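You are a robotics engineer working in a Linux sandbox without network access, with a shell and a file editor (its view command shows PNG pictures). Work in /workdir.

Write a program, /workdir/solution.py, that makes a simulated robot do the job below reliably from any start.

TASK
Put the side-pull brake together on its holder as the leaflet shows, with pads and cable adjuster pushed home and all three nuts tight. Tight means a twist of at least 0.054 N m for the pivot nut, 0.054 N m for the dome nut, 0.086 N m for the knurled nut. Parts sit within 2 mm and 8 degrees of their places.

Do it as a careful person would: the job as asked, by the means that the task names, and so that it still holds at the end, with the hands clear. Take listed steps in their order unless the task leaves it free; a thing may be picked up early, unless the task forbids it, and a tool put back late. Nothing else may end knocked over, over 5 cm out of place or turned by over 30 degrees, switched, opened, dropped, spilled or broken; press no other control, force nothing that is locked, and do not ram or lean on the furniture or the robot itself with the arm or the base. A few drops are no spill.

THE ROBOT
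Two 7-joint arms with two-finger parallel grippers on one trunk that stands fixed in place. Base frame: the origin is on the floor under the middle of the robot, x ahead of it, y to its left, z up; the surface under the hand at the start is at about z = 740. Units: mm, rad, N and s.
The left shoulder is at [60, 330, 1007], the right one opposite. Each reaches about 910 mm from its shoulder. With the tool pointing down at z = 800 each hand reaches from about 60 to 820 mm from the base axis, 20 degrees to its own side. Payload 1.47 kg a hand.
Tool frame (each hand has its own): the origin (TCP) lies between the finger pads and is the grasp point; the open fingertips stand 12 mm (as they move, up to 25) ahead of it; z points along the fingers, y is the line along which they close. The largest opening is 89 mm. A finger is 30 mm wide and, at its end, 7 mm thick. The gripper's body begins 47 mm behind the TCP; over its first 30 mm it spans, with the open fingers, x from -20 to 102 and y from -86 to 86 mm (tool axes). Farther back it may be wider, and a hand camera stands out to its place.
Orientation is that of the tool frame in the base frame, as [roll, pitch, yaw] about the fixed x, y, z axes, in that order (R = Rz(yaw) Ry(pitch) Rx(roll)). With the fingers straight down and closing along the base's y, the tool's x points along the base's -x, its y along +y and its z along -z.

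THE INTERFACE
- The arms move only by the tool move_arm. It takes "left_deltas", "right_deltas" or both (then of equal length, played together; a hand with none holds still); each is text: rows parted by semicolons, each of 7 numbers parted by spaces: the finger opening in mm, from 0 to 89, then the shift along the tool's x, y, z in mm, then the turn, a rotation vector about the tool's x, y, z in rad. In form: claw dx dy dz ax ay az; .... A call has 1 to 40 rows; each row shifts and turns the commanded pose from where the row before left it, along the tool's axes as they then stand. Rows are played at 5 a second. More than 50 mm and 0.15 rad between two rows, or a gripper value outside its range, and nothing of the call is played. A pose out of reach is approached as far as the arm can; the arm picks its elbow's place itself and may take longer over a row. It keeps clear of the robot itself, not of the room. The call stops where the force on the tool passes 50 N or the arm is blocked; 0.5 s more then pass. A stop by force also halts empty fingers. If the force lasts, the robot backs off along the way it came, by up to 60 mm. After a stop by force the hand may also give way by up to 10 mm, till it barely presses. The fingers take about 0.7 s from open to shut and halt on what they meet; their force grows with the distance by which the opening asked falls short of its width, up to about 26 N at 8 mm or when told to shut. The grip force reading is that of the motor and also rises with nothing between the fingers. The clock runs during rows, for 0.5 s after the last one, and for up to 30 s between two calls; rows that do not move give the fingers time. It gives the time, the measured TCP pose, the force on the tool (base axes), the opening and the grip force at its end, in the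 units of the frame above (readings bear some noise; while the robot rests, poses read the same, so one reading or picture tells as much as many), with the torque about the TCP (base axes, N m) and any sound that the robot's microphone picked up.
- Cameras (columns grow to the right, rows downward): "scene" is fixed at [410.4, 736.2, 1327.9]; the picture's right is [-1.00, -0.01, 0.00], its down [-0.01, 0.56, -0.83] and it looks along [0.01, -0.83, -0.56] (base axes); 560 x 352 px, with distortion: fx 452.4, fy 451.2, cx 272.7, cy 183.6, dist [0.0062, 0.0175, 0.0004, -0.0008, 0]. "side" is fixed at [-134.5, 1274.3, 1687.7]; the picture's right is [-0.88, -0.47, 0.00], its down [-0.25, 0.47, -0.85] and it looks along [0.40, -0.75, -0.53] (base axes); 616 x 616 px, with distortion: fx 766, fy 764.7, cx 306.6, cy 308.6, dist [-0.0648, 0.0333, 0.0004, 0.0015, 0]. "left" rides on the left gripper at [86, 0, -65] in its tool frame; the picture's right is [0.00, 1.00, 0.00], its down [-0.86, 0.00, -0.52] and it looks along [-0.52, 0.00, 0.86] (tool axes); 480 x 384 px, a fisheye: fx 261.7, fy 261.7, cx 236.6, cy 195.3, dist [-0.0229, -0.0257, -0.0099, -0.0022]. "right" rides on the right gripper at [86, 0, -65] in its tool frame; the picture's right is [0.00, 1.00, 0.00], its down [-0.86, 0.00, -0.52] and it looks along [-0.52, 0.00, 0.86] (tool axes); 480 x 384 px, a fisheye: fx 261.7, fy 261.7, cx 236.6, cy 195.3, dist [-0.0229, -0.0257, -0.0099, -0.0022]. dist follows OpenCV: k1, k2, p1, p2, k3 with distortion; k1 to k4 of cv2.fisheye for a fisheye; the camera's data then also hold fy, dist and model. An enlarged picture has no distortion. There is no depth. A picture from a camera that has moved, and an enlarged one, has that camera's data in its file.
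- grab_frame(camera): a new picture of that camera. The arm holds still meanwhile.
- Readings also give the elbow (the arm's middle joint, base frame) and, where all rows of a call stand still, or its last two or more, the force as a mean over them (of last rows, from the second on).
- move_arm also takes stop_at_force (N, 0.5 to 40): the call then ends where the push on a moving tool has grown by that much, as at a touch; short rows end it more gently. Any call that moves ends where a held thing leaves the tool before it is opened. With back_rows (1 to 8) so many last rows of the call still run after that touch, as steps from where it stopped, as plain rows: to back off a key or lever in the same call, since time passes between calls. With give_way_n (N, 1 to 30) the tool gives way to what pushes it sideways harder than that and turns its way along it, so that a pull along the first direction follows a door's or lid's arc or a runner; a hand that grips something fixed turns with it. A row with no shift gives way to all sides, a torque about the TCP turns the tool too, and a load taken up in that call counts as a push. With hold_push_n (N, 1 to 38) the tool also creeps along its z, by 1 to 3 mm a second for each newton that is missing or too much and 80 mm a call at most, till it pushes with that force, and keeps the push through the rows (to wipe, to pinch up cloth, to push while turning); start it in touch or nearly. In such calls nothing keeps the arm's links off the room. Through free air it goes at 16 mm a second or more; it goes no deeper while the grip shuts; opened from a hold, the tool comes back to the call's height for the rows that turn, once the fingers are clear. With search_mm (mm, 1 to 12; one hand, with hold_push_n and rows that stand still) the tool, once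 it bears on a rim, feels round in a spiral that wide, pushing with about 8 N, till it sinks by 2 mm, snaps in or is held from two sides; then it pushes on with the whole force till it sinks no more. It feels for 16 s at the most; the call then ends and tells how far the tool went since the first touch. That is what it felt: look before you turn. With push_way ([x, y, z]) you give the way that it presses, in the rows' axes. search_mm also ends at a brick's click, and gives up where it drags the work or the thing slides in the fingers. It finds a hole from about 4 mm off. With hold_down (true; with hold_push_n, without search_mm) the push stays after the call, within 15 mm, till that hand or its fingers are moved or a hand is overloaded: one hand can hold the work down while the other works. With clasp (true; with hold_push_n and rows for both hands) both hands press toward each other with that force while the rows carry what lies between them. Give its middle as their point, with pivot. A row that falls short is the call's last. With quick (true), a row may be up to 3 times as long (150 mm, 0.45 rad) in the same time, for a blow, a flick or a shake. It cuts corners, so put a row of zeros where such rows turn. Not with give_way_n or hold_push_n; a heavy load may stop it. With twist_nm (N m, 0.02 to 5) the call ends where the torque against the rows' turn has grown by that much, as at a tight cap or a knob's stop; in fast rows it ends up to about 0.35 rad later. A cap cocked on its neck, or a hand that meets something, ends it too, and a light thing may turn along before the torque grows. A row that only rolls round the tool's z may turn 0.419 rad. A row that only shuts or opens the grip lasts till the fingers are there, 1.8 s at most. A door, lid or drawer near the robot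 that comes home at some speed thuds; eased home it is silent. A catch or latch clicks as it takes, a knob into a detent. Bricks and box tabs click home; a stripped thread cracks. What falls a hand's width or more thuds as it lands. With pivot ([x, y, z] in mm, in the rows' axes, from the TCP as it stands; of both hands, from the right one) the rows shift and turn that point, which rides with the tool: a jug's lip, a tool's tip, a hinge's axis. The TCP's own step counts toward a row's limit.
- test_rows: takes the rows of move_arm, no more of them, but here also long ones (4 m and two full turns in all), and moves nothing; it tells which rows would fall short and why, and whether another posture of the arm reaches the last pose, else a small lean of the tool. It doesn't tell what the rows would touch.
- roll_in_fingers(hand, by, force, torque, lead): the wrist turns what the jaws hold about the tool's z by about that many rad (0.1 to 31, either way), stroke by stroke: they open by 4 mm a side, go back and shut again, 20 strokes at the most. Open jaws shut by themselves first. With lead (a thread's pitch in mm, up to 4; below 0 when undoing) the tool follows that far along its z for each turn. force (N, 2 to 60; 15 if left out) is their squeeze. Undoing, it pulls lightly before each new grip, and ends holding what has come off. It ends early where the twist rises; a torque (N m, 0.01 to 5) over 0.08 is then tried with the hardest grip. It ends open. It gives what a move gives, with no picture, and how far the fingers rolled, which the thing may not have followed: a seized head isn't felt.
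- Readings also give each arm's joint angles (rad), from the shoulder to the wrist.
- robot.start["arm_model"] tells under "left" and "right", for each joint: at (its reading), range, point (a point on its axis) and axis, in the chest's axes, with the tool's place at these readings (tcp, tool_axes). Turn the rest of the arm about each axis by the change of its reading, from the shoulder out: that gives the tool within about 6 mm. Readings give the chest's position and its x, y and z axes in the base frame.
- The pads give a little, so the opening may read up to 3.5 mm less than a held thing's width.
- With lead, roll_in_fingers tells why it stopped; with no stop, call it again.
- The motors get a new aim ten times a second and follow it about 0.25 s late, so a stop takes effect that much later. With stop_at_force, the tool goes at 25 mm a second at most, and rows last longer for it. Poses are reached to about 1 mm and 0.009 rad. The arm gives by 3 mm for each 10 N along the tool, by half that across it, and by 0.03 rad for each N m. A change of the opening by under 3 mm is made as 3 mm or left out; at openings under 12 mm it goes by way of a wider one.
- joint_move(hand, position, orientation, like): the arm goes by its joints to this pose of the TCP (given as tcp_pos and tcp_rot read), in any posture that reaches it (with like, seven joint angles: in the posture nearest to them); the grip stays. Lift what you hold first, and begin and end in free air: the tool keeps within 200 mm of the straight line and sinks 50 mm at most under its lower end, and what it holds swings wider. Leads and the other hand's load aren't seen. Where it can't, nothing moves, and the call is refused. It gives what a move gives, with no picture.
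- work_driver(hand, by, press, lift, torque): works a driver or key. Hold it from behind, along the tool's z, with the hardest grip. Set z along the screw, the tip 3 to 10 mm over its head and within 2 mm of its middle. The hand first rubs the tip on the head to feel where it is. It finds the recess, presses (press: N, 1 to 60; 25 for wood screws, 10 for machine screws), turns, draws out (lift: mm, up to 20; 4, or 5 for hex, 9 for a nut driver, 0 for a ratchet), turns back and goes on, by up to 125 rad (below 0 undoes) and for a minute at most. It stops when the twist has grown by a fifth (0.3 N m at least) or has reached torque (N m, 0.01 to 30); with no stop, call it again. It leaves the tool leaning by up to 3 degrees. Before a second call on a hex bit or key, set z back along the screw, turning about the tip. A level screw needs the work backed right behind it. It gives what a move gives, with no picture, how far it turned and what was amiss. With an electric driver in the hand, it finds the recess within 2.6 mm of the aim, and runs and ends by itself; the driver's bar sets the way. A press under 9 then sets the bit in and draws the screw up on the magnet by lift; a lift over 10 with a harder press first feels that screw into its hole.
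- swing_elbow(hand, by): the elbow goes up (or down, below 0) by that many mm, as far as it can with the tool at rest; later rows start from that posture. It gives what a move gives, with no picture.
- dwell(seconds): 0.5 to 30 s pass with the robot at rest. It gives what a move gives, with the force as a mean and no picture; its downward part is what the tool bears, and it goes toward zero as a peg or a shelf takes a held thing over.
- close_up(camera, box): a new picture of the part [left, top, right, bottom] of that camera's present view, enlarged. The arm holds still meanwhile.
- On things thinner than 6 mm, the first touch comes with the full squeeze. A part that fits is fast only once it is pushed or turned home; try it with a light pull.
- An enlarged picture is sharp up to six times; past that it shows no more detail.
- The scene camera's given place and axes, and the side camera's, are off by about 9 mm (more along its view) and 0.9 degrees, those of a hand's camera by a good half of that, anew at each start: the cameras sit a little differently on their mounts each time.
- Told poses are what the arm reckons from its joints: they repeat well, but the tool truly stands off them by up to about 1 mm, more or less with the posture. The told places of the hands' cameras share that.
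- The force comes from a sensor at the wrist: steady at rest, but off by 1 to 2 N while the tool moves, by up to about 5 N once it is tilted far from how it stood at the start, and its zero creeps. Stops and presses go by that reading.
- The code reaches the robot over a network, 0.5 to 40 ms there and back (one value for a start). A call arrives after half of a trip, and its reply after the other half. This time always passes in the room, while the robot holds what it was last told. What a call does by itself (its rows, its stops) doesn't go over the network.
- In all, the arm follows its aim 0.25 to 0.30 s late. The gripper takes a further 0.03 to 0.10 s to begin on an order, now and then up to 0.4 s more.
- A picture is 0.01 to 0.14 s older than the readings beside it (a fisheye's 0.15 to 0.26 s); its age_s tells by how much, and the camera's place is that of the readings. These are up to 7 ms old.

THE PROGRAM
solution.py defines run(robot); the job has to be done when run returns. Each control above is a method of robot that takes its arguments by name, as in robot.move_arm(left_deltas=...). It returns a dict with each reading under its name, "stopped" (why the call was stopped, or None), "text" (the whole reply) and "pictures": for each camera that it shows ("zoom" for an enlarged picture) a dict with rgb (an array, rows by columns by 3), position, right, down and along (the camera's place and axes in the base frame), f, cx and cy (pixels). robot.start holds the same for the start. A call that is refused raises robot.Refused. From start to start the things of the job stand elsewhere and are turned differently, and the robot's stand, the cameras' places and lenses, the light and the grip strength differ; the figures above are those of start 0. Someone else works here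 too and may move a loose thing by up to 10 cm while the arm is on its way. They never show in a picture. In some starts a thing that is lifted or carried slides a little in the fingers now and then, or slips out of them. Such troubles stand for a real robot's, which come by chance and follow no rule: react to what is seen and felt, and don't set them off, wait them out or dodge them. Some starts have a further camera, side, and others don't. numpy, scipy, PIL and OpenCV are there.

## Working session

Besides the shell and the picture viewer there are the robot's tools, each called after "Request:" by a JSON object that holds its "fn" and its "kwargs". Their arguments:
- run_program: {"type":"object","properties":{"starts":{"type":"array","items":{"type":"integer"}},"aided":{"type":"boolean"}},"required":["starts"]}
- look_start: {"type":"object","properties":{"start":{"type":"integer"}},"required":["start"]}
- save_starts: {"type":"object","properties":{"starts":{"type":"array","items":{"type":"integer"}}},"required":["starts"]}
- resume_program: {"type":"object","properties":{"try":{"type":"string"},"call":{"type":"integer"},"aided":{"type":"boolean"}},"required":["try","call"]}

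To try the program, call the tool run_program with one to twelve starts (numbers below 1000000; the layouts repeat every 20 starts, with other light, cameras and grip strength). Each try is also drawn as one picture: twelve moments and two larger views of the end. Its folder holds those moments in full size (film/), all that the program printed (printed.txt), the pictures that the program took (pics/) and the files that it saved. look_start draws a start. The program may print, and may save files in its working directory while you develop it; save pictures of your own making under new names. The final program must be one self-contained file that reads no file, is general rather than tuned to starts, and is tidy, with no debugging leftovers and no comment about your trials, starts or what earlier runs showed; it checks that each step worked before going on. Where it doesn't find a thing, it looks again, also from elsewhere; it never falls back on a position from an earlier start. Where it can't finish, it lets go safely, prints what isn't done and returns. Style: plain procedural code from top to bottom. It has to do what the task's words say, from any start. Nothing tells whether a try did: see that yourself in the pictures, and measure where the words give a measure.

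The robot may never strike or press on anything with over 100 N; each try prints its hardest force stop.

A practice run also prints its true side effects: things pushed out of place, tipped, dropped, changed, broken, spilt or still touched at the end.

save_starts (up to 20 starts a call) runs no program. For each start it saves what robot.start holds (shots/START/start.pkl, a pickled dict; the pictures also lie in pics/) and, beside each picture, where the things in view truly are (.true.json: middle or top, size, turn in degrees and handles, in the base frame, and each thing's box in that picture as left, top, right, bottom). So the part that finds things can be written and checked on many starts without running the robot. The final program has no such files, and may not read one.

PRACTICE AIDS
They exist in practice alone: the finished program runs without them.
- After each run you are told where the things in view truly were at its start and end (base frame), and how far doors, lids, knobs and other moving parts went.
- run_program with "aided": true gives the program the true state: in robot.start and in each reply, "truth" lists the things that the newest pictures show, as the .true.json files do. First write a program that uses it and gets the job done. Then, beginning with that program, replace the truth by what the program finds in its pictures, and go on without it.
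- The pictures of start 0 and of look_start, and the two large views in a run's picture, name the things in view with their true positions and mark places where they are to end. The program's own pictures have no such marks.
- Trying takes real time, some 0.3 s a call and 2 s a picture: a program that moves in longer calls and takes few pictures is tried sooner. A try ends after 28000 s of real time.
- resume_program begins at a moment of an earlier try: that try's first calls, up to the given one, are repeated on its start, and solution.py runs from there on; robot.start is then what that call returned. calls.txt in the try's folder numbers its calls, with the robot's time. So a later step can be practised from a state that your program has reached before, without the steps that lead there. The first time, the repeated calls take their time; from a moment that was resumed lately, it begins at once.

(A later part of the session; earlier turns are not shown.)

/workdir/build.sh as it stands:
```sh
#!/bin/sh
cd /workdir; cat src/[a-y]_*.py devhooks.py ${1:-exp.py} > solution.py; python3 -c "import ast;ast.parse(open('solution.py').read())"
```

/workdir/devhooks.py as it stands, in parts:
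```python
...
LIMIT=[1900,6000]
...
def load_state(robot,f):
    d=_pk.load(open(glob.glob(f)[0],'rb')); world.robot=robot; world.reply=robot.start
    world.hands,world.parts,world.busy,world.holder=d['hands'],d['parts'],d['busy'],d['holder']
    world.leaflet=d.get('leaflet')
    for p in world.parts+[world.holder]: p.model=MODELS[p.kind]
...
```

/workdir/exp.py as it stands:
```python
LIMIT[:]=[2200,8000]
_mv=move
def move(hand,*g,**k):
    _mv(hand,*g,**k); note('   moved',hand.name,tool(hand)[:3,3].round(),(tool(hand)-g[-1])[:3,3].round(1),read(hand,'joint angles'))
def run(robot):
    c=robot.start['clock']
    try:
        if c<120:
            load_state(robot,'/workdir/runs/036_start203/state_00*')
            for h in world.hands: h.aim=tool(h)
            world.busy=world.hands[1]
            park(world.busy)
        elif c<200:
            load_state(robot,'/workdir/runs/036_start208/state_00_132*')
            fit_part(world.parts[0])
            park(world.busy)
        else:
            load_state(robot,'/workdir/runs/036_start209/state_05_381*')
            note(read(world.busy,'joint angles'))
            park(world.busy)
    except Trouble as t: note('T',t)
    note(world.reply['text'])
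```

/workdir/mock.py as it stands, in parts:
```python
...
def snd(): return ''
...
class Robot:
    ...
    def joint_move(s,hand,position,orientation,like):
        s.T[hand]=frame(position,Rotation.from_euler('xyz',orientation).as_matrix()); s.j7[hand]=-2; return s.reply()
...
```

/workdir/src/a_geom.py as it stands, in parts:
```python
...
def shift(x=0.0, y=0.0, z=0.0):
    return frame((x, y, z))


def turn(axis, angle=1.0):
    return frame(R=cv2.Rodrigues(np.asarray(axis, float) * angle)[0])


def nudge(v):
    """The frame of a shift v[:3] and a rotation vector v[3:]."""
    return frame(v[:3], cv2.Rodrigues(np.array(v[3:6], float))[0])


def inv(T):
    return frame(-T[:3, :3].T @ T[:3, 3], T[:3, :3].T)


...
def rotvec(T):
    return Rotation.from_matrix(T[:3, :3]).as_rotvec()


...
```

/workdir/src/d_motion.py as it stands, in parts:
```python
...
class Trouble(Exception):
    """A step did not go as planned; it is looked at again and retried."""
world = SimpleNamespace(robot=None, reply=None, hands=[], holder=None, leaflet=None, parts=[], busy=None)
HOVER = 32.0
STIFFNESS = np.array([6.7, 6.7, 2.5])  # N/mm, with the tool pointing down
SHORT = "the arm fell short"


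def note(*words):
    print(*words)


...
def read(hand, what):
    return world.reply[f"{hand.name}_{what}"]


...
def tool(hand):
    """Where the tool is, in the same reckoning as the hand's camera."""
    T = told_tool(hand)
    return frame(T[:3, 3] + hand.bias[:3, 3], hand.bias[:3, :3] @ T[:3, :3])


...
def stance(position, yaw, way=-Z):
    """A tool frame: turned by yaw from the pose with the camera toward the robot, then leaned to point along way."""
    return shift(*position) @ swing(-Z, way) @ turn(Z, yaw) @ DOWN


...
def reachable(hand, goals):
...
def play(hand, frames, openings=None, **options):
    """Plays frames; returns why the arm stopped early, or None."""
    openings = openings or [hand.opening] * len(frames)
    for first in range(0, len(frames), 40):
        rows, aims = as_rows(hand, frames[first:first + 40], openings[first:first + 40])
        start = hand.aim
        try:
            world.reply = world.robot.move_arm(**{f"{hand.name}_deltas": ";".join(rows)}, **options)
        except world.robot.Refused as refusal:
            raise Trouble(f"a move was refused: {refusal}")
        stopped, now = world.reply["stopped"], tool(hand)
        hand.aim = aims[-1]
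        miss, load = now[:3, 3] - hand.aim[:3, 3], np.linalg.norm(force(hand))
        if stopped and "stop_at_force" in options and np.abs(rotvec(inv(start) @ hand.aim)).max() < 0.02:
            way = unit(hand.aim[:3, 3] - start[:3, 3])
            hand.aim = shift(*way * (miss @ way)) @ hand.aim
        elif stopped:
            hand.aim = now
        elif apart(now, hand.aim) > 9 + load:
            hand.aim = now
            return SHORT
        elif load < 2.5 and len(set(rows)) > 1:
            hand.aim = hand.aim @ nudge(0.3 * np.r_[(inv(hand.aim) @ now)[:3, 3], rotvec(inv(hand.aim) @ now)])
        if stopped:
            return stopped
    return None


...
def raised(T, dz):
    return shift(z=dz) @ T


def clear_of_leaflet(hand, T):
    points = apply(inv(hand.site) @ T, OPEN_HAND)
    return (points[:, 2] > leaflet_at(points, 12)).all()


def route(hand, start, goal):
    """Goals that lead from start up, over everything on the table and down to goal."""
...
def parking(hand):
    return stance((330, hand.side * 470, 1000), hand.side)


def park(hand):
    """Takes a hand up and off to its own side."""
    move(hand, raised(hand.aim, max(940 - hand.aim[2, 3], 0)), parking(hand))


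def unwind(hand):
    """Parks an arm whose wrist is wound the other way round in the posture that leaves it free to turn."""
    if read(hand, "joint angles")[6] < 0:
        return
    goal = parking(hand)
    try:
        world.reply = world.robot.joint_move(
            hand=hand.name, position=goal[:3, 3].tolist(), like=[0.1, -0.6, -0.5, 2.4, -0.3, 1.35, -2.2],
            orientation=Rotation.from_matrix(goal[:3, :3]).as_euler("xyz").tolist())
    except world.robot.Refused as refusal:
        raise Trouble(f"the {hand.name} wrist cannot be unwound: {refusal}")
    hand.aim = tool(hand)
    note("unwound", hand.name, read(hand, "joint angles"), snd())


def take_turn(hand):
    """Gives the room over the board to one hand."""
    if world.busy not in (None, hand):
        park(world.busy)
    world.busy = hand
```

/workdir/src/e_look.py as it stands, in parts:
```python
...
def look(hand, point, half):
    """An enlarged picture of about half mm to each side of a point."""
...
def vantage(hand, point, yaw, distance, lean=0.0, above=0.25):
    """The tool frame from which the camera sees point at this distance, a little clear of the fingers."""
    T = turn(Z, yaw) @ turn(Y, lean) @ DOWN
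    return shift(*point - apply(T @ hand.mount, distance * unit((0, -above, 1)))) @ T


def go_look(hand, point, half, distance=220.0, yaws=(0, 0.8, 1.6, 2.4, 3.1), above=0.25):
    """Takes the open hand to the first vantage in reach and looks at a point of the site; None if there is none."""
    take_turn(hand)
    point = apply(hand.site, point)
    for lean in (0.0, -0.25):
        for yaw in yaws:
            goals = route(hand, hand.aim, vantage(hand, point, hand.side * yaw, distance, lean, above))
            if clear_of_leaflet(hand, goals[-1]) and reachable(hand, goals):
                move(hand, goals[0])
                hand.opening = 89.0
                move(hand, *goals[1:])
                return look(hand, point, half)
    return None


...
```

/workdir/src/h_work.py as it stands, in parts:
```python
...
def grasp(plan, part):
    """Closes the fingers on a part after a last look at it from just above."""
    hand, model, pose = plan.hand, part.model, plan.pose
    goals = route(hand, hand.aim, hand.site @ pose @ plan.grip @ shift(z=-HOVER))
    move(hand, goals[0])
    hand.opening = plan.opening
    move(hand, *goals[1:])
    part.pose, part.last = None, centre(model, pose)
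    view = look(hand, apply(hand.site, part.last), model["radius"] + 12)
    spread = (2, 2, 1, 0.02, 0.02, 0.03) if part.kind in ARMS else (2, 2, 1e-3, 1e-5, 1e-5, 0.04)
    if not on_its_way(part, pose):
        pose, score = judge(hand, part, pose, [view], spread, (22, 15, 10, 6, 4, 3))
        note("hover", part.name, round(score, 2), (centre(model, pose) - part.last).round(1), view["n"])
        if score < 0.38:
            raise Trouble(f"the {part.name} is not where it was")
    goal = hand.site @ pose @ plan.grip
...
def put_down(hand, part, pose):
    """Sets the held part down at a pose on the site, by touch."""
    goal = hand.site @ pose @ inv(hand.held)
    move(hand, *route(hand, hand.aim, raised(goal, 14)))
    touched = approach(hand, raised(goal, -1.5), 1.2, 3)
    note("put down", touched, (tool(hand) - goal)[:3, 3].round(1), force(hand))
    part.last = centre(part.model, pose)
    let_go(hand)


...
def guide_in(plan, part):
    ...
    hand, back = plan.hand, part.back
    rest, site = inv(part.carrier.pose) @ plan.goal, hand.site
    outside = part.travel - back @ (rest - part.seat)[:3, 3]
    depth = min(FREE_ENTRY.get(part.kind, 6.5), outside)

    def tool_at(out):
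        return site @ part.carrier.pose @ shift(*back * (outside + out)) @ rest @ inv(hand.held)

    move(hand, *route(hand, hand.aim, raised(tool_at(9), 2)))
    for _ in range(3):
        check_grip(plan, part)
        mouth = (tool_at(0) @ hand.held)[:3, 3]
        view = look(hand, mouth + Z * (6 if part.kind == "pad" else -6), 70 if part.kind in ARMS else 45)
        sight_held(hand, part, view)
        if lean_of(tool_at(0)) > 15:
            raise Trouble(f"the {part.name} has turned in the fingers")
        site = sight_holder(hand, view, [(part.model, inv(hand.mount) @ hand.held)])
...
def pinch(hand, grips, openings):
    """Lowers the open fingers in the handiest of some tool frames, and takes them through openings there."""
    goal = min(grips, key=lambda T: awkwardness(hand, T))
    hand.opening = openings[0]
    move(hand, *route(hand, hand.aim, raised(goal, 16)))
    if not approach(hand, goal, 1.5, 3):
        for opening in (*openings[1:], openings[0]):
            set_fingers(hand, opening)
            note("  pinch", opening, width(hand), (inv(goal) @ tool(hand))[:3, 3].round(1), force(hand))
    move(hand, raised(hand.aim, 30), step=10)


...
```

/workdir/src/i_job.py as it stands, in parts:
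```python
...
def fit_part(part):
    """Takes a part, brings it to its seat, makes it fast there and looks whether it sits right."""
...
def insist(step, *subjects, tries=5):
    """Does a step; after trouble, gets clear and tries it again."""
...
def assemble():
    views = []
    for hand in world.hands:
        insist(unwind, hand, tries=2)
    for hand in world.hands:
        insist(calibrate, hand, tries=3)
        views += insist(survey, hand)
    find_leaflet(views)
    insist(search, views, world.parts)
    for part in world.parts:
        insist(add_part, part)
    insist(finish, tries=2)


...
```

```bash
cd /workdir && for r in 039_start208 040_start203 041_start209; do echo == $r; grep -v -E "^(left|right|chest)" runs/$r/log.txt | cut -c1-330; done; python3 - <<'EOF'
import pickle
s=pickle.load(open('shots/0/start.pkl','rb'))
for h in ('left','right'):
    m=s['arm_model'][h]
    print(h,m)
EOF
```

```text
== 039_start208
138    moved right [ 330. -470. 1000.] [-0.4 -0.4  0. ] [0.836, -1.141, -0.852, 2.416, -0.759, 1.658, -1.829]
138 PLAN fitting_plans pivot spacer left 0.5 26 [ 0.   0.  26.1] yaws 0.28 1.57 leans [0. 0.] z 18.0 unreachable 0
138    moved left [ 330.  470. 1000.] [-0.  -0.3  0.1] [2.335, 0.618, -2.869, 2.475, 0.161, 1.274, -2.768]
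141    moved left [520.  74. 808.] [-0.7 -0.8  0.7] [2.81, -0.639, -2.21, 1.957, -0.658, 0.89, -1.915]
141 hover pivot spacer 0.44 [ 0.5 -0.3  0. ] 0
143    moved left [520.  74. 796.] [-0.7 -0.9  0.5] [2.824, -0.66, -2.229, 1.965, -0.691, 0.862, -1.895]
148 reached False [-0.09 -0.   -0.64] [-0.1 -0.1  0.5]
149 closed 18.0 18 27.8 [-0.1  0.1  0.4]
150    moved left [521.  74. 781.] [ 0.1 -0.3  0.6] [2.803, -0.723, -2.206, 1.958, -0.771, 0.866, -1.85]
152    moved left [521.  74. 810.] [ 0.2  0.1 -0.4] [2.758, -0.679, -2.14, 1.955, -0.726, 0.92, -1.876]
155 SHORT left from [521.  74. 810.] 0.28 to [ 433. -119.  847.] 1.57 at [ 436. -113.  890.] 1.53 lean 0 16 j0 [2.758, -0.679, -2.14, 1.955, -0.726, 0.92, -1.876] [267.0, 366.0, 1217.0] j [3.061, -1.185, -1.592, 1.593, -1.189, 1.539, -0.11] [334.8, 300.1, 1115.9] 
156 SHORT left from [ 436. -113.  890.] 1.53 to [ 433. -119.  847.] 1.57 at [ 436. -114.  877.] 1.54 lean 0 4 j0 [3.061, -1.185, -1.592, 1.593, -1.189, 1.539, -0.11] [334.8, 300.1, 1115.9] j [3.063, -1.196, -1.613, 1.602, -1.199, 1.518, -0.098] [337.1, 298.9, 1113.0] 
156 SHORT left from [ 436. -114.  877.] 1.54 to [ 433. -119.  847.] 1.57 at [ 436. -115.  868.] 1.56 lean 0 3 j0 [3.063, -1.196, -1.613, 1.602, -1.199, 1.518, -0.098] [337.1, 298.9, 1113.0] j [3.06, -1.208, -1.625, 1.613, -1.206, 1.497, -0.079] [337.9, 300.2, 1107.9] 
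157 SHORT left from [ 436. -115.  868.] 1.56 to [ 433. -119.  847.] 1.57 at [ 436. -115.  862.] 1.56 lean 0 3 j0 [3.06, -1.208, -1.625, 1.613, -1.206, 1.497, -0.079] [337.9, 300.2, 1107.9] j [3.06, -1.236, -1.613, 1.614, -1.234, 1.51, -0.063] [341.0, 301.1, 1100.9] 
158 SHORT left from [ 436. -115.  862.] 1.56 to [ 433. -119.  847.] 1.57 at [ 437. -115.  858.] 1.56 lean 0 3 j0 [3.06, -1.236, -1.613, 1.614, -1.234, 1.51, -0.063] [341.0, 301.1, 1100.9] j [3.06, -1.239, -1.62, 1.616, -1.239, 1.503, -0.063] [341.0, 300.0, 1100.0] 
158 T the arm fell short
158 clock: 157.9
== 040_start203
108 SHORT left from [706.  33. 899.] 1.9 to [ 330.  470. 1000.] 1.0 at [705.  34. 909.] 1.9 lean 0 19 j0 [0.496, 1.127, -0.244, 0.504, 0.218, 1.517, -0.867] [317.9, 205.0, 1086.2] j [0.475, 1.162, -0.208, 0.41, 0.188, 1.569, -0.853] [322.0, 206.9, 1076.1] 
112    moved left [ 329.  470. 1000.] [-1.3 -0.1  0.3] [0.188, -0.716, -0.524, 2.473, -0.344, 1.328, -2.279]
112 clock: 112.0
== 041_start209
382 [3.063, -1.306, -1.611, 1.361, -1.304, 1.62, -0.286]
382 SHORT left from [536. -72. 859.] 1.57 to [ 330.  470. 1000.] 1.0 at [537. -71. 860.] 1.57 lean 2 20 j0 [3.063, -1.306, -1.611, 1.361, -1.304, 1.62, -0.286] [346.1, 300.1, 1081.9] j [3.065, -1.304, -1.611, 1.356, -1.302, 1.621, -0.29] [345.9, 298.8, 1081.9] 
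383 SHORT left from [537. -71. 860.] 1.57 to [ 330.  470. 1000.] 1.0 at [538. -70. 871.] 1.58 lean 2 19 j0 [3.065, -1.304, -1.611, 1.356, -1.302, 1.621, -0.29] [345.9, 298.8, 1081.9] j [3.063, -1.288, -1.602, 1.349, -1.29, 1.635, -0.288] [344.9, 300.0, 1087.1] 
388    moved left [330. 471. 998.] [-0.1  0.9 -1.9] [1.422, -1.751, -0.738, 2.332, -1.059, 2.276, -1.417]
388 clock: 387.5
left {'at': [0.90949, -0.61383, -0.49236, 2.1293, -0.27768, 1.56835, -2.64295], 'range': [[-3.05433, 3.05433], [-2.02458, 2.05949], [-3.05433, 3.05433], [-0.05236, 3.15905], [-3.05433, 3.05433], [-1.65806, 3.10669], [-3.05433, 3.05433]], 'point': [[60.0, 330.0, 0.0], [60.0, 330.0, 0.0], [-43.6, 463.2, 239.5], [-0.8, 448.6, 266.2], [310.5, 303.8, 339.8], [310.5, 303.8, 339.8], [377.3, 267.7, 242.8]], 'axis': [[0.0, 0.0, -1.0], [0.7892, 0.6141, 0.0], [0.3537, -0.4546, -0.8174], [0.4581, 0.8462, -0.2723], [-0.879, 0.4768, 0.0027], [0.4768, 0.879, 0.0018], [-0.0007, -0.0017, 1.0]], 'slides': [False, False, False, False, False, False, False], 'tcp': [377.4, 267.9, 93.0], 'tool_axes': [[-1.0, -0.0016, -0.0007], [-0.0016, 1.0, 0.0017], [0.0007, 0.0017, -1.0]]}
right {'at': [0.72972, -0.12182, -0.22358, 2.08916, -0.02932, 1.17181, -2.62358], 'range': [[-3.05433, 3.05433], [-2.02458, 2.05949], [-3.05433, 3.05433], [-0.05236, 3.15905], [-3.05433, 3.05433], [-1.65806, 3.10669], [-3.05433, 3.05433]], 'point': [[60.0, -330.0, 0.0], [60.0, -330.0, 0.0], [33.5, -353.7, 290.8], [79.1, -328.5, 297.1], [380.3, -159.0, 235.2], [380.3, -159.0, 235.2], [446.3, -121.3, 138.2]], 'axis': [[0.0, 0.0, 1.0], [-0.6667, 0.7453, 0.0], [-0.0906, -0.081, 0.9926], [-0.4861, 0.8735, 0.0269], [0.7999, 0.4572, -0.3888], [-0.4962, 0.8682, 0.0], [-0.0003, -0.0002, -1.0]], 'slides': [False, False, False, False, False, False, False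], 'tcp': [446.2, -121.3, -11.6], 'tool_axes': [[-1.0, -0.0012, 0.0003], [-0.0012, 1.0, -0.0002], [-0.0003, -0.0002, -1.0]]}
```

```bash
cd /workdir && python3 - <<'EOF'
p='src/d_motion.py'; s=open(p).read()
old=s[s.index('def unwind(hand):'):s.index('def take_turn(hand):')]
new='''def by_joints(hand, goal, like):
    try:
        world.reply = world.robot.joint_move(
            hand=hand.name, position=goal[:3, 3].tolist(), like=like,
            orientation=Rotation.from_matrix(goal[:3, :3]).as_euler("xyz").tolist())
    except world.robot.Refused as refusal:
        raise Trouble(f"the {hand.name} arm cannot change its posture: {refusal}")
    hand.aim = tool(hand)
    note("unwound", hand.name, read(hand, "joint angles"), snd())


def unwind(hand):
    """Parks an arm in the posture that leaves its shoulder and its wrist free to turn."""
    by_joints(hand, parking(hand), [0.1, -0.6, -0.5, 2.4, -0.3, 1.35, -2.2])


def wound_up(hand):
    return abs(read(hand, "joint angles")[0]) > 2.5


def travel(hand, goal, opening=None):
    """Goes over everything to goal; an arm that winds up its shoulder on the way is unwound and comes again."""
    for again in (False, True):
        goals = route(hand, hand.aim, goal)
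        try:
            if opening not in (None, hand.opening):
                move(hand, goals[0])
                hand.opening = opening
            move(hand, *goals)
        except Trouble as trouble:
            if again or str(trouble) != SHORT or not wound_up(hand):
                raise
        if again or not wound_up(hand):
            return
        note("WOUND", hand.name, read(hand, "joint angles"), hand.aim[:3, 3].round())
        park(hand)
        unwind(hand)
        by_joints(hand, stance((480, hand.side * 100, 1000), hand.side), [0.6, 0.1, -0.2, 2.0, 0, 1.2, -1.8])


'''
s=s.replace(old,new)
open(p,'w').write(s)

p='src/e_look.py'; s=open(p).read()
s=s.replace('''            goals = route(hand, hand.aim, vantage(hand, point, hand.side * yaw, distance, lean, above))
            if clear_of_leaflet(hand, goals[-1]) and reachable(hand, goals):
                move(hand, goals[0])
                hand.opening = 89.0
                move(hand, *goals[1:])
                return look(hand, point, half)
''','''            goal = vantage(hand, point, hand.side * yaw, distance, lean, above)
            if clear_of_leaflet(hand, goal) and reachable(hand, route(hand, hand.aim, goal)):
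                travel(hand, goal, 89.0)
                return look(hand, point, half)
''')
open(p,'w').write(s)

p='src/h_work.py'; s=open(p).read()
s=s.replace('''    goals = route(hand, hand.aim, hand.site @ pose @ plan.grip @ shift(z=-HOVER))
    move(hand, goals[0])
    hand.opening = plan.opening
    move(hand, *goals[1:])
''','''    travel(hand, hand.site @ pose @ plan.grip @ shift(z=-HOVER), plan.opening)
''')
s=s.replace("move(hand, *route(hand, hand.aim, raised(goal, 14)))","travel(hand, raised(goal, 14))")
s=s.replace("move(hand, *route(hand, hand.aim, raised(tool_at(9), 2)))","travel(hand, raised(tool_at(9), 2))")
s=s.replace('''    hand.opening = openings[0]
    move(hand, *route(hand, hand.aim, raised(goal, 16)))
''','''    travel(hand, raised(goal, 16), openings[0])
''')
open(p,'w').write(s)

p='src/i_job.py'; s=open(p).read()
s=s.replace('''        insist(unwind, hand, tries=2)
''','''        if read(hand, "joint angles")[6] > 0:
            insist(unwind, hand, tries=2)
''')
open(p,'w').write(s)
EOF
grep -n "route(" src/*.py; ./build.sh exp.py; python3 mock.py 1 0 | tail -3
```

```text
src/d_motion.py:160:def route(hand, start, goal):
src/d_motion.py:201:        goals = route(hand, hand.aim, goal)
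src/e_look.py:57:            if clear_of_leaflet(hand, goal) and reachable(hand, route(hand, hand.aim, goal)):
src/g_plan.py:252:        there = route(hand, hand.aim, start @ shift(z=-HOVER)) + [start]
src/g_plan.py:255:        elif not reachable(hand, there + route(hand, start, end)):
868 seat cable adjuster 0.89 [0. 0. 0.] [0. 0. 0.] 0
868 brake [0.63 0.63]
clock 871.6000000000438
```

Request:
{"fn": "resume_program", "kwargs": {"try": "036_start208", "call": 98}}

```text
start 208: the program ran to its end; ended at 190 s after 28 calls; force stops 0; side effects: none; picture: runs/042_start208/film.png
truly, at the start (base frame, mm): pivot spacer middle [521.0, 74.0, 753.0], turned -169.0 degrees; return spring middle [485.0, 20.0, 760.0], turned -90.0 degrees; brass washer middle [420.0, 95.0, 758.0], turned -90.0 degrees; red brake arm middle [506.0, -237.0, 758.0], turned 176.0 degrees; nylon washer middle [420.0, 50.0, 758.0], turned -90.0 degrees; silver brake arm middle [313.0, -279.0, 756.0], turned -123.0 degrees; brass washer middle [420.0, 5.0, 758.0], turned -90.0 degrees; brake pad middle [233.0, -71.0, 761.0], turned 71.0 degrees; brake pad middle [515.0, -56.0, 770.0], turned 39.0 degrees; cable adjuster middle [292.0, 95.0, 755.0], turned -90.0 degrees; cable washer middle [360.0, 5.0, 758.0], turned -90.0 degrees; pivot nut middle [360.0, 95.0, 759.0], turned -90.0 degrees; dome nut middle [360.0, 50.0, 762.0], turned -90.0 degrees; knurled nut middle [315.0, -172.0, 753.0], turned -99.0 degrees; brake holder middle [421.0, -114.0, 779.0], turned -90.0 degrees; brake board middle [395.0, -120.0, 758.0], turned -90.0 degrees
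truly, at the end (base frame, mm): pivot spacer middle [435.0, -120.0, 771.0], turned -95.0 degrees; return spring middle [485.0, 20.0, 760.0], turned -90.0 degrees; brass washer middle [420.0, 95.0, 758.0], turned -90.0 degrees; red brake arm middle [507.0, -237.0, 758.0], turned 176.0 degrees; nylon washer middle [420.0, 50.0, 758.0], turned -90.0 degrees; silver brake arm middle [313.0, -279.0, 756.0], turned -123.0 degrees; brass washer middle [420.0, 5.0, 758.0], turned -90.0 degrees; brake pad middle [233.0, -71.0, 761.0], turned 71.0 degrees; brake pad middle [515.0, -56.0, 770.0], turned 39.0 degrees; cable adjuster middle [292.0, 95.0, 755.0], turned -90.0 degrees; cable washer middle [360.0, 5.0, 758.0], turned -90.0 degrees; pivot nut middle [360.0, 95.0, 759.0], turned -90.0 degrees; dome nut middle [360.0, 50.0, 762.0], turned -90.0 degrees; knurled nut middle [315.0, -172.0, 753.0], turned -99.0 degrees; brake board middle [395.0, -120.0, 758.0], turned -90.0 degrees; brake holder middle [421.0, -114.0, 779.0], turned -90.0 degrees
```

```bash
cd /workdir && grep -v -E "^(left|right|chest)" runs/042_start208/log.txt | cut -c1-200
cat > exp.py <<'EOF'
LIMIT[:]=[2200,8000]
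_mv=move
def move(hand,*g,**k):
    _mv(hand,*g,**k); note('   moved',hand.name,tool(hand)[:3,3].round(),(tool(hand)-g[-1])[:3,3].round(1),read(hand,'joint angles'))
_wu=wound_up
def wound_up(hand): return hand.held is not None and _wu(hand)
def run(robot):
    try:
        load_state(robot,'/workdir/runs/036_start208/state_00_132*')
        fit_part(world.parts[0])
        park(world.busy)
    except Trouble as t: note('T',t)
EOF
./build.sh exp.py
```

```text
137    moved right [ 330. -470. 1001.] [-0.3 -0.1  0.7] [0.834, -1.141, -0.848, 2.417, -0.761, 1.656, -1.827]
137 PLAN fitting_plans pivot spacer left 0.5 26 [ 0.   0.  26.1] yaws 0.28 1.57 leans [0. 0.] z 18.0 unreachable 0
137    moved left [ 330.  470. 1000.] [-0.  -0.4  0.2] [2.335, 0.618, -2.869, 2.475, 0.161, 1.274, -2.768]
141    moved left [519.  74. 808.] [-0.8 -0.7  0.7] [2.81, -0.635, -2.208, 1.962, -0.667, 0.885, -1.906]
141 WOUND left [2.81, -0.635, -2.208, 1.962, -0.667, 0.885, -1.906] [520.  74. 807.]
145    moved left [ 330.  470. 1000.] [ 0.  -0.2 -0.5] [2.131, 0.663, -2.712, 2.473, 0.271, 1.297, -2.883]
150 unwound left [0.145, -0.689, -0.492, 2.466, -0.318, 1.319, -2.304] 
152 unwound left [0.592, 0.01, -0.094, 1.934, 0.002, 1.201, -1.644] 
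156    moved left [520.  73. 808.] [-0.3 -1.8  0.6] [0.583, 0.407, -0.075, 1.998, 0.044, 0.733, -2.382]
156 hover pivot spacer 0.55 [-0.2 -0.5  0. ] 0
157    moved left [520.  72. 795.] [-0.5 -1.7 -0. ] [0.579, 0.431, -0.072, 2.005, 0.044, 0.703, -2.384]
162 reached False [-0.12 -0.43  0.01] [ 0.  -0.1  0.1]
163 closed 18.0 18 28.3 [-0.1 -0.3  0.3]
164    moved left [520.  74. 780.] [-0.1 -0.4  0.3] [0.564, 0.461, -0.059, 2.009, 0.054, 0.672, -2.396]
166    moved left [520.  74. 810.] [-0.1 -0.2  0.1] [0.56, 0.401, -0.056, 1.998, 0.044, 0.742, -2.388]
170    moved left [ 434. -119.  846.] [ 0.6 -0.3  0.1] [0.974, 0.517, -0.115, 1.7, 0.07, 0.932, -0.744]
170 held pivot spacer [-0.36 -0.03 -0.  ] [-0.  -0.3  0. ] 0.79 1
170 holder [-0.61  0.52  0.17] 0.69 at [-0.6  0.5] -0.0 arms []
171    moved left [ 432. -119.  839.] [-0.2 -0.4  0.3] [0.976, 0.522, -0.113, 1.717, 0.07, 0.901, -0.742]
171 above [ 0.45  0.23 -3.76]
175 advance 5.06 [0.1 0.3 0.1]
181 feel -35.44 [0.1 0.1 1.4] ['the left tool went since the first touch: [-0.4, 0.7, -31.6]', 'stopped in row 1 (left hand): it sank and bears again, or is held from two sides; the commanded pose is 
181 entry [-0.63  0.34 42.44] [0.  0.  1.5]
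184    moved left [ 432. -118.  805.] [ 0.2 -0.   0.4] [0.962, 0.574, -0.096, 1.742, 0.07, 0.824, -0.742]
185    moved left [ 432. -118.  838.] [-0.1  0.   0.3] [0.96, 0.518, -0.094, 1.724, 0.059, 0.895, -0.735]
185 seat pivot spacer 0.65 [-0.02 -0.44  0.02] [0.1 0.1 0. ] 2
190    moved left [331. 471. 999.] [ 0.5  0.7 -1.5] [0.475, -0.841, -0.717, 2.452, -0.513, 1.412, -2.101]
190 clock: 189.8
```

Request:
{"fn": "resume_program", "kwargs": {"try": "036_start208", "call": 98}}

```text
start 208: the program ran to its end; ended at 197 s after 34 calls; force stops 0; side effects: none; picture: runs/043_start208/film.png
truly, at the start (base frame, mm): pivot spacer middle [521.0, 74.0, 753.0], turned -169.0 degrees; return spring middle [485.0, 20.0, 760.0], turned -90.0 degrees; brass washer middle [420.0, 95.0, 758.0], turned -90.0 degrees; red brake arm middle [506.0, -237.0, 758.0], turned 176.0 degrees; nylon washer middle [420.0, 50.0, 758.0], turned -90.0 degrees; silver brake arm middle [313.0, -279.0, 756.0], turned -123.0 degrees; brass washer middle [420.0, 5.0, 758.0], turned -90.0 degrees; brake pad middle [233.0, -71.0, 761.0], turned 71.0 degrees; brake pad middle [515.0, -56.0, 770.0], turned 39.0 degrees; cable adjuster middle [292.0, 95.0, 755.0], turned -90.0 degrees; cable washer middle [360.0, 5.0, 758.0], turned -90.0 degrees; pivot nut middle [360.0, 95.0, 759.0], turned -90.0 degrees; dome nut middle [360.0, 50.0, 762.0], turned -90.0 degrees; knurled nut middle [315.0, -172.0, 753.0], turned -99.0 degrees; brake holder middle [421.0, -114.0, 779.0], turned -90.0 degrees; brake board middle [395.0, -120.0, 758.0], turned -90.0 degrees
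truly, at the end (base frame, mm): pivot spacer middle [435.0, -120.0, 771.0], turned -95.0 degrees; return spring middle [485.0, 20.0, 760.0], turned -90.0 degrees; brass washer middle [420.0, 95.0, 758.0], turned -90.0 degrees; red brake arm middle [507.0, -237.0, 758.0], turned 176.0 degrees; nylon washer middle [420.0, 50.0, 758.0], turned -90.0 degrees; silver brake arm middle [313.0, -279.0, 756.0], turned -123.0 degrees; brass washer middle [420.0, 5.0, 758.0], turned -90.0 degrees; brake pad middle [233.0, -71.0, 761.0], turned 71.0 degrees; brake pad middle [515.0, -56.0, 770.0], turned 39.0 degrees; cable adjuster middle [292.0, 95.0, 755.0], turned -90.0 degrees; cable washer middle [360.0, 5.0, 758.0], turned -90.0 degrees; pivot nut middle [360.0, 95.0, 759.0], turned -90.0 degrees; dome nut middle [360.0, 50.0, 762.0], turned -90.0 degrees; knurled nut middle [315.0, -172.0, 753.0], turned -99.0 degrees; brake board middle [395.0, -120.0, 758.0], turned -90.0 degrees; brake holder middle [421.0, -114.0, 779.0], turned -90.0 degrees
```

```bash
cd /workdir && grep -v -E "^(left|right|chest)" runs/043_start208/log.txt | cut -c1-170 | sed -n 9,32p; echo; sed -n '/PLAN fitting_plans knurled/,$p' runs/036_start208/log.txt | cut -c1-170 | tail -32
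```

```text
150    moved left [521.  74. 780.] [ 0.2 -0.5 -0.1] [2.838, -0.698, -2.248, 1.958, -0.731, 0.846, -1.874]
152    moved left [520.  74. 811.] [-0.6 -0.   0.4] [2.787, -0.648, -2.18, 1.958, -0.682, 0.902, -1.902]
155 SHORT left from [521.  74. 810.] 0.27 to [ 433. -119.  846.] 1.57 at [ 436. -113.  889.] 1.53 lean 0 16 j0 [2.787, -0.648, -2.18, 1.958, -0.682, 0.902, -1.902] [263.1
156 SHORT left from [ 436. -113.  889.] 1.53 to [ 433. -119.  846.] 1.57 at [ 436. -114.  878.] 1.55 lean 0 4 j0 [3.058, -1.141, -1.63, 1.6, -1.145, 1.497, -0.124] [330.9
156 SHORT left from [ 436. -114.  878.] 1.55 to [ 433. -119.  846.] 1.57 at [ 437. -114.  868.] 1.55 lean 0 3 j0 [3.06, -1.257, -1.555, 1.599, -1.258, 1.573, -0.075] [341
157 SHORT left from [ 437. -114.  868.] 1.55 to [ 433. -119.  846.] 1.57 at [ 437. -115.  862.] 1.56 lean 0 3 j0 [3.06, -1.292, -1.55, 1.606, -1.293, 1.576, -0.059] [344.
158 SHORT left from [ 437. -115.  862.] 1.56 to [ 433. -119.  846.] 1.57 at [ 438. -115.  859.] 1.57 lean 0 3 j0 [3.061, -1.297, -1.559, 1.607, -1.299, 1.567, -0.049] [34
158 WOUND left [3.061, -1.3, -1.566, 1.609, -1.302, 1.56, -0.04] [ 438. -115.  859.]
159 SHORT left from [ 438. -115.  859.] 1.57 to [ 330.  470. 1000.] 1.0 at [ 439. -114.  886.] 1.57 lean 0 20 j0 [3.061, -1.3, -1.566, 1.609, -1.302, 1.56, -0.04] [346.0,
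160 SHORT left from [ 439. -114.  886.] 1.57 to [ 330.  470. 1000.] 1.0 at [ 439. -113.  904.] 1.58 lean 1 19 j0 [3.065, -1.162, -1.625, 1.588, -1.164, 1.51, -0.08] [332.
164    moved left [332. 470. 999.] [ 1.5  0.2 -1.1] [1.429, -1.738, -0.745, 2.323, -1.056, 2.272, -1.414]
166 unwound left [0.143, -0.695, -0.494, 2.473, -0.316, 1.314, -2.309] 
168 unwound left [0.545, 0.009, -0.047, 1.937, -0.002, 1.196, -1.642] 
172    moved left [ 432. -122.  847.] [-1.1 -2.4  0.9] [0.887, 0.513, -0.007, 1.696, 0.007, 0.934, -0.693]
172 held pivot spacer [-0.94  0.03 -0.  ] [-0.  -0.7  0. ] 0.68 1
172 holder [-0.97 -0.41  0.07] 0.69 at [-1.  -0.4] -0.0 arms []
173    moved left [ 432. -122.  839.] [-0.4 -1.5  0.4] [0.881, 0.522, -0.002, 1.71, 0.014, 0.902, -0.7]
173 above [ 1.53  0.39 -3.9 ]
177 advance 5.92 [ 0.  -0.1  0.6]
188 feel -36.18 [-0.5 -0.2  0.1] ['the left tool went since the first touch: [1.1, 3.3, -42.1]', 'stopped in row 1 (left hand): it sank and bears again, or is held from t
188 entry [-2.44 -0.69 43.15] [-0.4 -0.1  0.6]
191    moved left [ 433. -118.  804.] [-0.3 -0.3 -0.1] [0.864, 0.569, 0.012, 1.751, 0.005, 0.812, -0.703]
192    moved left [ 432. -118.  837.] [-0.6 -0.3 -0.4] [0.86, 0.513, 0.017, 1.733, 0.003, 0.881, -0.7]
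192 seat pivot spacer 0.68 [ 0.5  -0.26  0.52] [-0.3 -0.   0. ] 2

1267 stroke False 27.1 1.0 [0.3 0.6 0.3] 0.0 15.8 
1272 stroke False 28.2 0.8 [0.4 0.  0.4] 0.0 15.8 
1276 stroke False 29.4 0.6 [0.  2.4 0.2] 0.0 15.8 
1281 stroke False 30.6 0.4 [-0.3 -0.1  2.8] 0.0 15.8 
1285 stroke False 31.7 0.3 [0.3 0.8 0.1] 0.01 15.8 
1289 stroke False 32.9 0.1 [0.3 0.3 0.4] 0.0 15.8 
1293 stroke True 34.1 0 [-0.1  0.5  0.3] 0.0 15.8 stopped in row 4 (right hand): the torque grew by the amount asked; th
1298   wrench [0.   0.   0.   0.01 0.01 0.  ] 0.106 15.8
1301 stroke False 34.6 0 [ 0.  -0.1  0.7] -0.01 15.8 
1305 stroke False 35.8 0 [-0.8  0.2  1.9] -0.01 15.5 
1310 stroke True 37.0 0 [-1.5  0.9  0.4] -0.1 15.5 stopped in row 5 (right hand): the torque grew by the amount asked; th
1313   wrench [-0.1   0.11  0.08  0.12] 0.106 15.5
1313 TIGHT knurled nut 0.11 turns 6.07 0
1317 seat knurled nut 0.48 [0.79 0.66 0.56] [0.  0.1 2.2] 107
1322 holder [0.1  0.1  0.32] 0.63 at [ 1.4 -0.5] -0.2 arms [(0.4, array([ 0.5, -0.4])), (0.2, array([-0.1, -0.1]))]
1324 seat knurled nut 0.7 [0.29 0.29 1.9 ] [ 0.1 -0.2  1. ] 109
1324 TROUBLE the knurled nut is not on its seat
1326 holder [ 0.05 -0.01  0.23] 0.63 at [ 1.5 -0.5] -0.1 arms [(-0.1, array([ 0.5, -0.4])), (0.1, array([-0.1, -0.1]))]
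1326 REAL 4248 cpu 93
1326 PLAN fitting_plans knurled nut right 2.9 24 [ 0.   0.  26.8] yaws -0.5 -1.57 leans [0. 0.] z 42.0 unreachable 0
1336 reached False [-0.35  0.43  0.1 ] [0.1 0.2 1.2]
1337 closed 15.5 16 27.8 [-0.3  0.2  1.1]
1337 range -4.6 -0.1
1338 stroke True 0.0 2.1 [-1.3  0.5  0.1] -0.07 15.5 stopped in row 3 (right hand): the torque grew by the amount asked; th
1341   wrench [-0.07  0.12  0.04  0.12] 0.106 15.8
1341 TIGHT knurled nut 0.12 turns 0.02 2.1
1345 seat knurled nut 0.82 [0.13 0.24 1.15] [-0.4 -0.7  1.3] 112
1345 DONE knurled nut
1348 holder [-0.15 -0.18  0.33] 0.65 at [ 1.3 -0.7] -0.1 arms [(-0.6, array([ 0.4, -0.5])), (0.1, array([-0.2, -0.1]))]
1348 seat cable adjuster 0.67 [ 0.21  0.04 -0.08] [-0.  -0.8  0.6] 113
1348 brake [-0.07 -0.19]
1352 REAL 4313 cpu 95
```

```bash
cd /workdir && python3 - <<'EOF'
p='src/d_motion.py'; s=open(p).read()
s=s.replace('''            hand.aim = hand.aim @ nudge(0.3 * np.r_[(inv(hand.aim) @ now)[:3, 3], rotvec(inv(hand.aim) @ now)])
''','''            # The reckoning of the commanded pose follows the readings: little within their scatter, fully beyond it.
            error = np.r_[(inv(hand.aim) @ now)[:3, 3], rotvec(inv(hand.aim) @ now)]
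            hand.aim = hand.aim @ nudge(error - 0.7 * np.clip(error, -SCATTER, SCATTER))
''')
s=s.replace('''SHORT = "the arm fell short"
''','''SCATTER = np.array([1, 1, 1, 0.009, 0.009, 0.009])
SHORT = "the arm fell short"
''')
open(p,'w').write(s)
EOF
for k in "knurled nut" "pivot nut" "dome nut" "cable adjuster"; do echo "== $k"; for f in runs/036_start*/log.txt; do grep -E "seat $k|TIGHT $k" $f | sed -E "s/^[0-9]+ seat $k //; s/^[0-9]+ TIGHT $k/T/; s/\] \[.*/]/" | tr '\n' ' '; echo; done; done | cut -c1-230
```

```text
== knurled nut
T 0.1 turns 6.64 0 0.5 [ 0.88 -0.14 -0.09] 0.76 [-0.02  0.08  0.04] 

T 0.11 turns 6.38 0 0.68 [ 0.54  0.91 -0.52] 
T 0.12 turns 6.99 0 0.84 [-0.49 -0.07  0.63] 
T 0.1 turns 6.77 0 0.83 [ 0.72 -0.12 -0.39] 
T 0.11 turns 7.38 0 0.64 [ 0.57  0.75 -0.07] 
T 0.11 turns 6.07 0 0.48 [0.79 0.66 0.56] 0.7 [0.29 0.29 1.9 ] T 0.12 turns 0.02 2.1 0.82 [0.13 0.24 1.15] 
T 0.1 turns 8.42 0 0.32 [ 0.8   0.   -2.09] 0.76 [ 0.35 -0.15  0.61] 
T 0.1 turns 6.31 0 0.85 [ 0.58 -0.16 -0.41] 
T 0.11 turns 6.09 0 0.49 [-0.45  0.12  0.34] 0.72 [-0.2   0.11  1.93] T 0.1 turns 0.28 2.1 0.49 [ 0.04 -0.17  0.19] 0.78 [-0.76 -0.19 -0.11] 

T 0.1 turns 6.69 0 0.81 [ 0.8  -0.34 -0.44] 
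== pivot nut
T 0.13 turns 6.02 0.4 0.38 [-0.21  0.24  0.57] 0.53 [-0.57  0.25  0.43] 0.54 [-0.05  0.83  0.08] 
0.03 [ 0.24 -0.33  8.09] 0.06 [ 0.23 -0.31  7.94] 
T 0.15 turns 6.03 0.5 0.41 [-0.09 -0.16  0.08] 0.57 [-0.47  0.32  0.1 ] 0.57 [-0.23  0.44 -0.49] 
T 0.15 turns 6.02 1.4 0.47 [-0.11 -0.13  0.17] 0.56 [-0.22  0.35  0.32] 0.57 [-0.13  0.78  0.07] 
0.51 [-0.34  0.2   2.9 ] 0.41 [0.22 0.46 2.89] T 0.11 turns 2.41 1.3 0.56 [-0.29  0.35  0.45] 
T 0.14 turns 6.05 1.1 0.56 [-0.08  0.11  0.32] 
T 0.14 turns 6.02 1.0 0.47 [0.09 0.27 0.3 ] 0.58 [-0.56  0.3   0.65] 0.61 [0.24 0.09 0.58] 
T 0.17 turns 6.13 0.4 0.44 [-0.03  0.07  0.21] 0.53 [0.68 0.5  0.75] 0.37 [ 0.48  0.33 -0.18] 
T 0.13 turns 6.84 0 0.57 [-0.4   0.43 -0.06] 
T 0.13 turns 7.18 0 0.56 [-0.11  0.03  0.65] 
T 0.14 turns 6.26 0.5 0.44 [-0.11 -0.03  0.23] 0.48 [-0.05 -0.05  0.04] 0.56 [-0.11  0.16 -0.19] 
T 0.14 turns 6.01 1.2 0.53 [0.13 0.29 0.54] 0.48 [-0.2   0.44  0.49] 0.56 [-0.17  0.47 -0.14] 
== dome nut
T 0.16 turns 4.04 0.1 0.7 [0.13 0.12 0.4 ] 

0.57 [0.57 0.06 2.79] 0.64 [0.2  0.89 3.13] T 0.19 turns 3.61 0.4 0.67 [-0.    0.23  0.64] 
T 0.12 turns 4.07 0 0.72 [0.05 0.15 0.42] 
T 0.12 turns 4.02 0.1 0.73 [ 0.36 -0.29  0.79] 
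T 0.13 turns 4.05 0.8 0.66 [0.33 0.11 0.61] 
T 0.13 turns 4.03 0 0.73 [ 0.58 -0.12 -0.24] 
T 0.17 turns 4.03 0.3 0.66 [-0.08  0.06  0.61] 
T 0.14 turns 4.03 0 0.59 [-0.01  0.2   0.43] 
T 0.15 turns 4.01 0.5 0.72 [-0.39  0.04  0.76] 

T 0.15 turns 4.02 0.6 0.69 [-0.02 -0.35  0.1 ] 
== cable adjuster
0.74 [ 0.69 -0.42 -0.35] 0.69 [-0.17 -0.19 -0.2 ] 

0.73 [ 0.66 -0.58 -0.36] 0.56 [-0.33 -0.25 -0.02] 
0.71 [-0.22 -0.31 -0.4 ] 0.72 [ 1.2  -0.28 -0.34] 0.7 [-0.14 -0.62 -0.5 ] 0.71 [-0.18 -0.46 -0.36] 
0.7 [-0.12 -0.23 -0.21] 0.66 [ 0.11 -0.08 -0.1 ] 
0.71 [ 0.59 -0.29 -0.24] 0.71 [-0.05 -0.26 -0.11] 0.7 [-0.13 -0.14  0.05] 
0.74 [ 0.48 -0.4  -0.17] 0.67 [ 0.21  0.04 -0.08] 
0.76 [ 0.36 -0.61 -0.51] 0.71 [ 0.81 -0.09 -0.08] 
0.71 [-0.06 -0.19 -0.21] 0.7 [ 1.56 -0.07 -0.09] 0.71 [ 0.17 -0.42 -0.27] 0.75 [-0.24 -0.31 -0.28] 0.76 [-0.32 -0.06 -0.12] 
0.73 [-0.35 -0.35 -0.3 ] 0.73 [ 1.3  -0.13 -0.22] 0.74 [ 0.5  -0.41 -0.14] 0.76 [-0.21 -0.1  -0.1 ] 

0.73 [ 0.03 -0.3  -0.39] 0.68 [ 2.15 -0.23 -0.01] 0.7 [ 0.22 -0.35  0.16] 0.71 [-0.27 -0.1  -0.06] 
```

```bash
cd /workdir && for f in runs/036_start*/log.txt; do echo "== $f"; sed -n '/PLAN fitting_plans knurled/,$p' $f | grep -E "wrench|TIGHT|stroke True" | cut -c1-130 | sed 's/stopped in row.*//' | tail -9; done
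```

```text
== runs/036_start200/log.txt
970 stroke True 22.8 1.9 [0.1 0.1 0. ] 0.0 16.0 
974   wrench [0.   0.01 0.   0.   0.01 0.01] 0.106 16.0
1028   wrench [0.1  0.05 0.04] 0.106 16.0
1034   wrench [0.06 0.1  0.07] 0.106 16.0
1042   wrench [0.11 0.06 0.1  0.1 ] 0.106 16.0
1048   wrench [0.11 0.07 0.1 ] 0.1 15.6
1048 TIGHT knurled nut 0.1 turns 6.64 0
== runs/036_start201/log.txt
== runs/036_start203/log.txt
1064 stroke True 37.1 0 [-1.5 -0.1  0.1] -0.12 16.0 
1067   wrench [-0.12  0.06  0.07  0.06] 0.106 16.0
1075   wrench [0.11 0.03 0.   0.06] 0.106 16.0
1079 stroke True 39.7 0 [-0.5  0.1  0.4] -0.12 16.0 
1086   wrench [-0.12  0.06  0.1   0.09  0.09  0.11  0.05  0.11] 0.106 16.0
1086 TIGHT knurled nut 0.11 turns 6.38 0
== runs/036_start204/log.txt
1053   wrench [-0.1   0.05  0.07  0.08  0.06  0.06] 0.106 15.6
1060   wrench [0.06 0.03 0.05] 0.106 15.6
1066   wrench [0.06 0.05 0.07] 0.106 15.6
1070 stroke True 41.2 0 [-1.8  0.3  0. ] -0.07 15.9 
1074   wrench [-0.07  0.1   0.08  0.05  0.07] 0.106 15.9
1082   wrench [0.11 0.04 0.08 0.07] 0.106 15.9
1086 stroke True 43.7 0 [-0.3  1.7 -0.2] -0.04 15.9 
1088   wrench [-0.04  0.1   0.13  0.12] 0.106 15.6
1088 TIGHT knurled nut 0.12 turns 6.99 0
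== runs/036_start206/log.txt
1052   wrench [0.08 0.06 0.07] 0.106 16.0
1058   wrench [0.09 0.05 0.08] 0.106 16.0
1065   wrench [0.06 0.11 0.06 0.07] 0.106 16.0
1072   wrench [0.13 0.02 0.1  0.09] 0.106 16.0
1076 stroke True 42.1 0 [-0.7  0.3  0.3] -0.07 15.7 
1078   wrench [-0.07  0.1   0.11] 0.1 15.7
1078 TIGHT knurled nut 0.1 turns 6.77 0
== runs/036_start207/log.txt
1102   wrench [-0.07  0.04  0.08  0.05  0.05  0.09  0.07  0.07  0.07  0.04  0.08  0.05  0.04  0.03  0.04] 0.106 15.6
1109 stroke True 41.2 0 [-1.3  1.   0.6] -0.09 16.0 
1123   wrench [-0.09  0.06  0.07  0.05  0.05  0.06  0.06  0.07  0.02  0.08  0.06  0.08  0.07  0.07  0.07] 0.106 15.6
1128   wrench [0.06 0.06 0.07] 0.106 16.0
1132 stroke True 43.2 0 [-1.3  1.5  0. ] -0.08 16.0 
1146   wrench [-0.08  0.08  0.08  0.05  0.06  0.03  0.04  0.04  0.07  0.07  0.08  0.09  0.07  0.09  0.09] 0.106 15.6
1154 stroke True 45.1 0 [-1.6  0.5  0.5] -0.06 16.0 
1164   wrench [-0.06  0.11  0.08  0.09  0.09  0.07  0.08  0.05  0.07  0.08  0.11] 0.1 16.0
1164 TIGHT knurled nut 0.11 turns 7.38 0
== runs/036_start208/log.txt
1247   wrench [-0.01  0.    0.   -0.01  0.01  0.02] 0.106 15.8
1293 stroke True 34.1 0 [-0.1  0.5  0.3] 0.0 15.8 
1298   wrench [0.   0.   0.   0.01 0.01 0.  ] 0.106 15.8
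1310 stroke True 37.0 0 [-1.5  0.9  0.4] -0.1 15.5 
1313   wrench [-0.1   0.11  0.08  0.12] 0.106 15.5
1313 TIGHT knurled nut 0.11 turns 6.07 0
1338 stroke True 0.0 2.1 [-1.3  0.5  0.1] -0.07 15.5 
1341   wrench [-0.07  0.12  0.04  0.12] 0.106 15.8
1341 TIGHT knurled nut 0.12 turns 0.02 2.1
== runs/036_start209/log.txt
1129   wrench [0.05 0.04 0.03] 0.106 15.9
1135   wrench [0.08 0.06 0.06] 0.106 15.9
1142   wrench [0.07 0.06 0.06] 0.106 15.9
1145 stroke True 49.8 0 [-0.2  0.9 -0.1] -0.07 15.9 
1158   wrench [-0.07  0.07  0.1   0.06  0.05  0.05  0.03  0.04  0.05  0.07  0.07  0.08  0.06  0.07  0.07] 0.106 15.9
1162 stroke True 50.7 0 [-1.   0.3  0.3] -0.08 15.7 
1175   wrench [-0.08  0.1   0.08  0.08  0.08  0.04  0.03  0.05  0.05  0.06  0.07  0.07  0.06  0.09  0.05] 0.106 15.9
1181   wrench [0.14 0.08 0.1 ] 0.1 15.9
1181 TIGHT knurled nut 0.1 turns 8.42 0
== runs/036_start213/log.txt
1017 stroke True 9.7 4.0 [-0.2  0.   0. ] 0.0 16.0 
1022   wrench [0.   0.02 0.02 0.01 0.   0.01] 0.106 16.0
1127 stroke True 38.6 0 [-1.4  1.1  1. ] -0.06 16.0 
1140   wrench [-0.06  0.11  0.09  0.1   0.07  0.06  0.04  0.03  0.04  0.07  0.06  0.09  0.08  0.07  0.07] 0.106 16.0
1143 stroke True 39.4 0 [-1.5  0.4  0.5] -0.06 15.5 
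1146   wrench [-0.06  0.1   0.09  0.11] 0.1 16.0
1146 TIGHT knurled nut 0.1 turns 6.31 0
== runs/036_start214/log.txt
1052 stroke True 37.0 0 [-2.3  0.3  0.5] -0.12 16.1 
1060   wrench [-0.12  0.09  0.08  0.09  0.09  0.1   0.1   0.11  0.06  0.11] 0.106 16.1
1060 TIGHT knurled nut 0.11 turns 6.09 0
1091 stroke True 0.0 2.1 [-0.3  0.4  0.2] -0.06 15.7 
1095   wrench [-0.06  0.16  0.07  0.09  0.1 ] 0.106 16.1
1101   wrench [0.1  0.   0.12] 0.1 16.1
1101 TIGHT knurled nut 0.1 turns 0.28 2.1
== runs/036_start218/log.txt
== runs/036_start219/log.txt
919   wrench [-0.01  0.   -0.01] 0.106 16.0
1001 stroke True 30.5 0.7 [0.4 0.1 0. ] 0.02 15.6 
1006   wrench [0.02 0.02 0.   0.01 0.   0.01] 0.106 15.6
1033   wrench [0.07 0.1  0.07] 0.106 15.6
1041   wrench [0.08 0.11 0.06 0.08] 0.106 16.0
1047   wrench [0.09 0.09 0.07] 0.106 16.0
1055 stroke True 41.9 0 [-0.7  0.3  0.7] -0.09 16.0 
1057   wrench [-0.09  0.1   0.1 ] 0.1 16.0
1057 TIGHT knurled nut 0.1 turns 6.69 0
```

```bash
cd /workdir && cat tr.py; python3 - <<'EOF'
import json,glob
f=sorted(glob.glob('shots/0/pics/*true.json'))[0]
d=json.load(open(f)); print([t for t in (d if isinstance(d,list) else d['things']) if 'knurl' in str(t)])
EOF
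grep -rn "roll_in_fingers" runs/*/solution.py | cut -c1-200 | head
```

```text
import json,glob,pickle
def truth(s):
    best={}
    out=[]
    for c in ['scene','right','left','side']:
        try: t=json.load(open(f'shots/{s}/pics/000_{c}.true.json'))['things']
        except: continue
        for x in t:
            k=(x['name'],tuple(x['centre']))
            if k not in best: best[k]=x; out.append(x)
    return out
if __name__=='__main__':
  for s in range(20):
    st=pickle.load(open(f'shots/{s}/start.pkl','rb'))
    print('==',s,list(st['pictures']),st['left_tcp_pos'],st['right_tcp_pos'],st['chest position'],st['pictures']['scene']['position'])
    print('; '.join(f"{x['name'].replace('brake ','')} {[int(v) for v in x['centre']]} y{x['yaw']:.0f} t{x['tilt']}" for x in sorted(truth(s),key=lambda x:x['name'])))
[{'name': 'knurled nut', 'centre': [398.0, 82.0, 753.0], 'size': [16.0, 16.0, 8.0], 'yaw': -174.0, 'tilt': 0, 'foot_top_z': [749.0, 757.0], 'box': [122, 117, 133, 128]}]
runs/016_start2/solution.py:1401:    r=world.robot.roll_in_fingers(hand=hand.name,**k); world.reply=r
```

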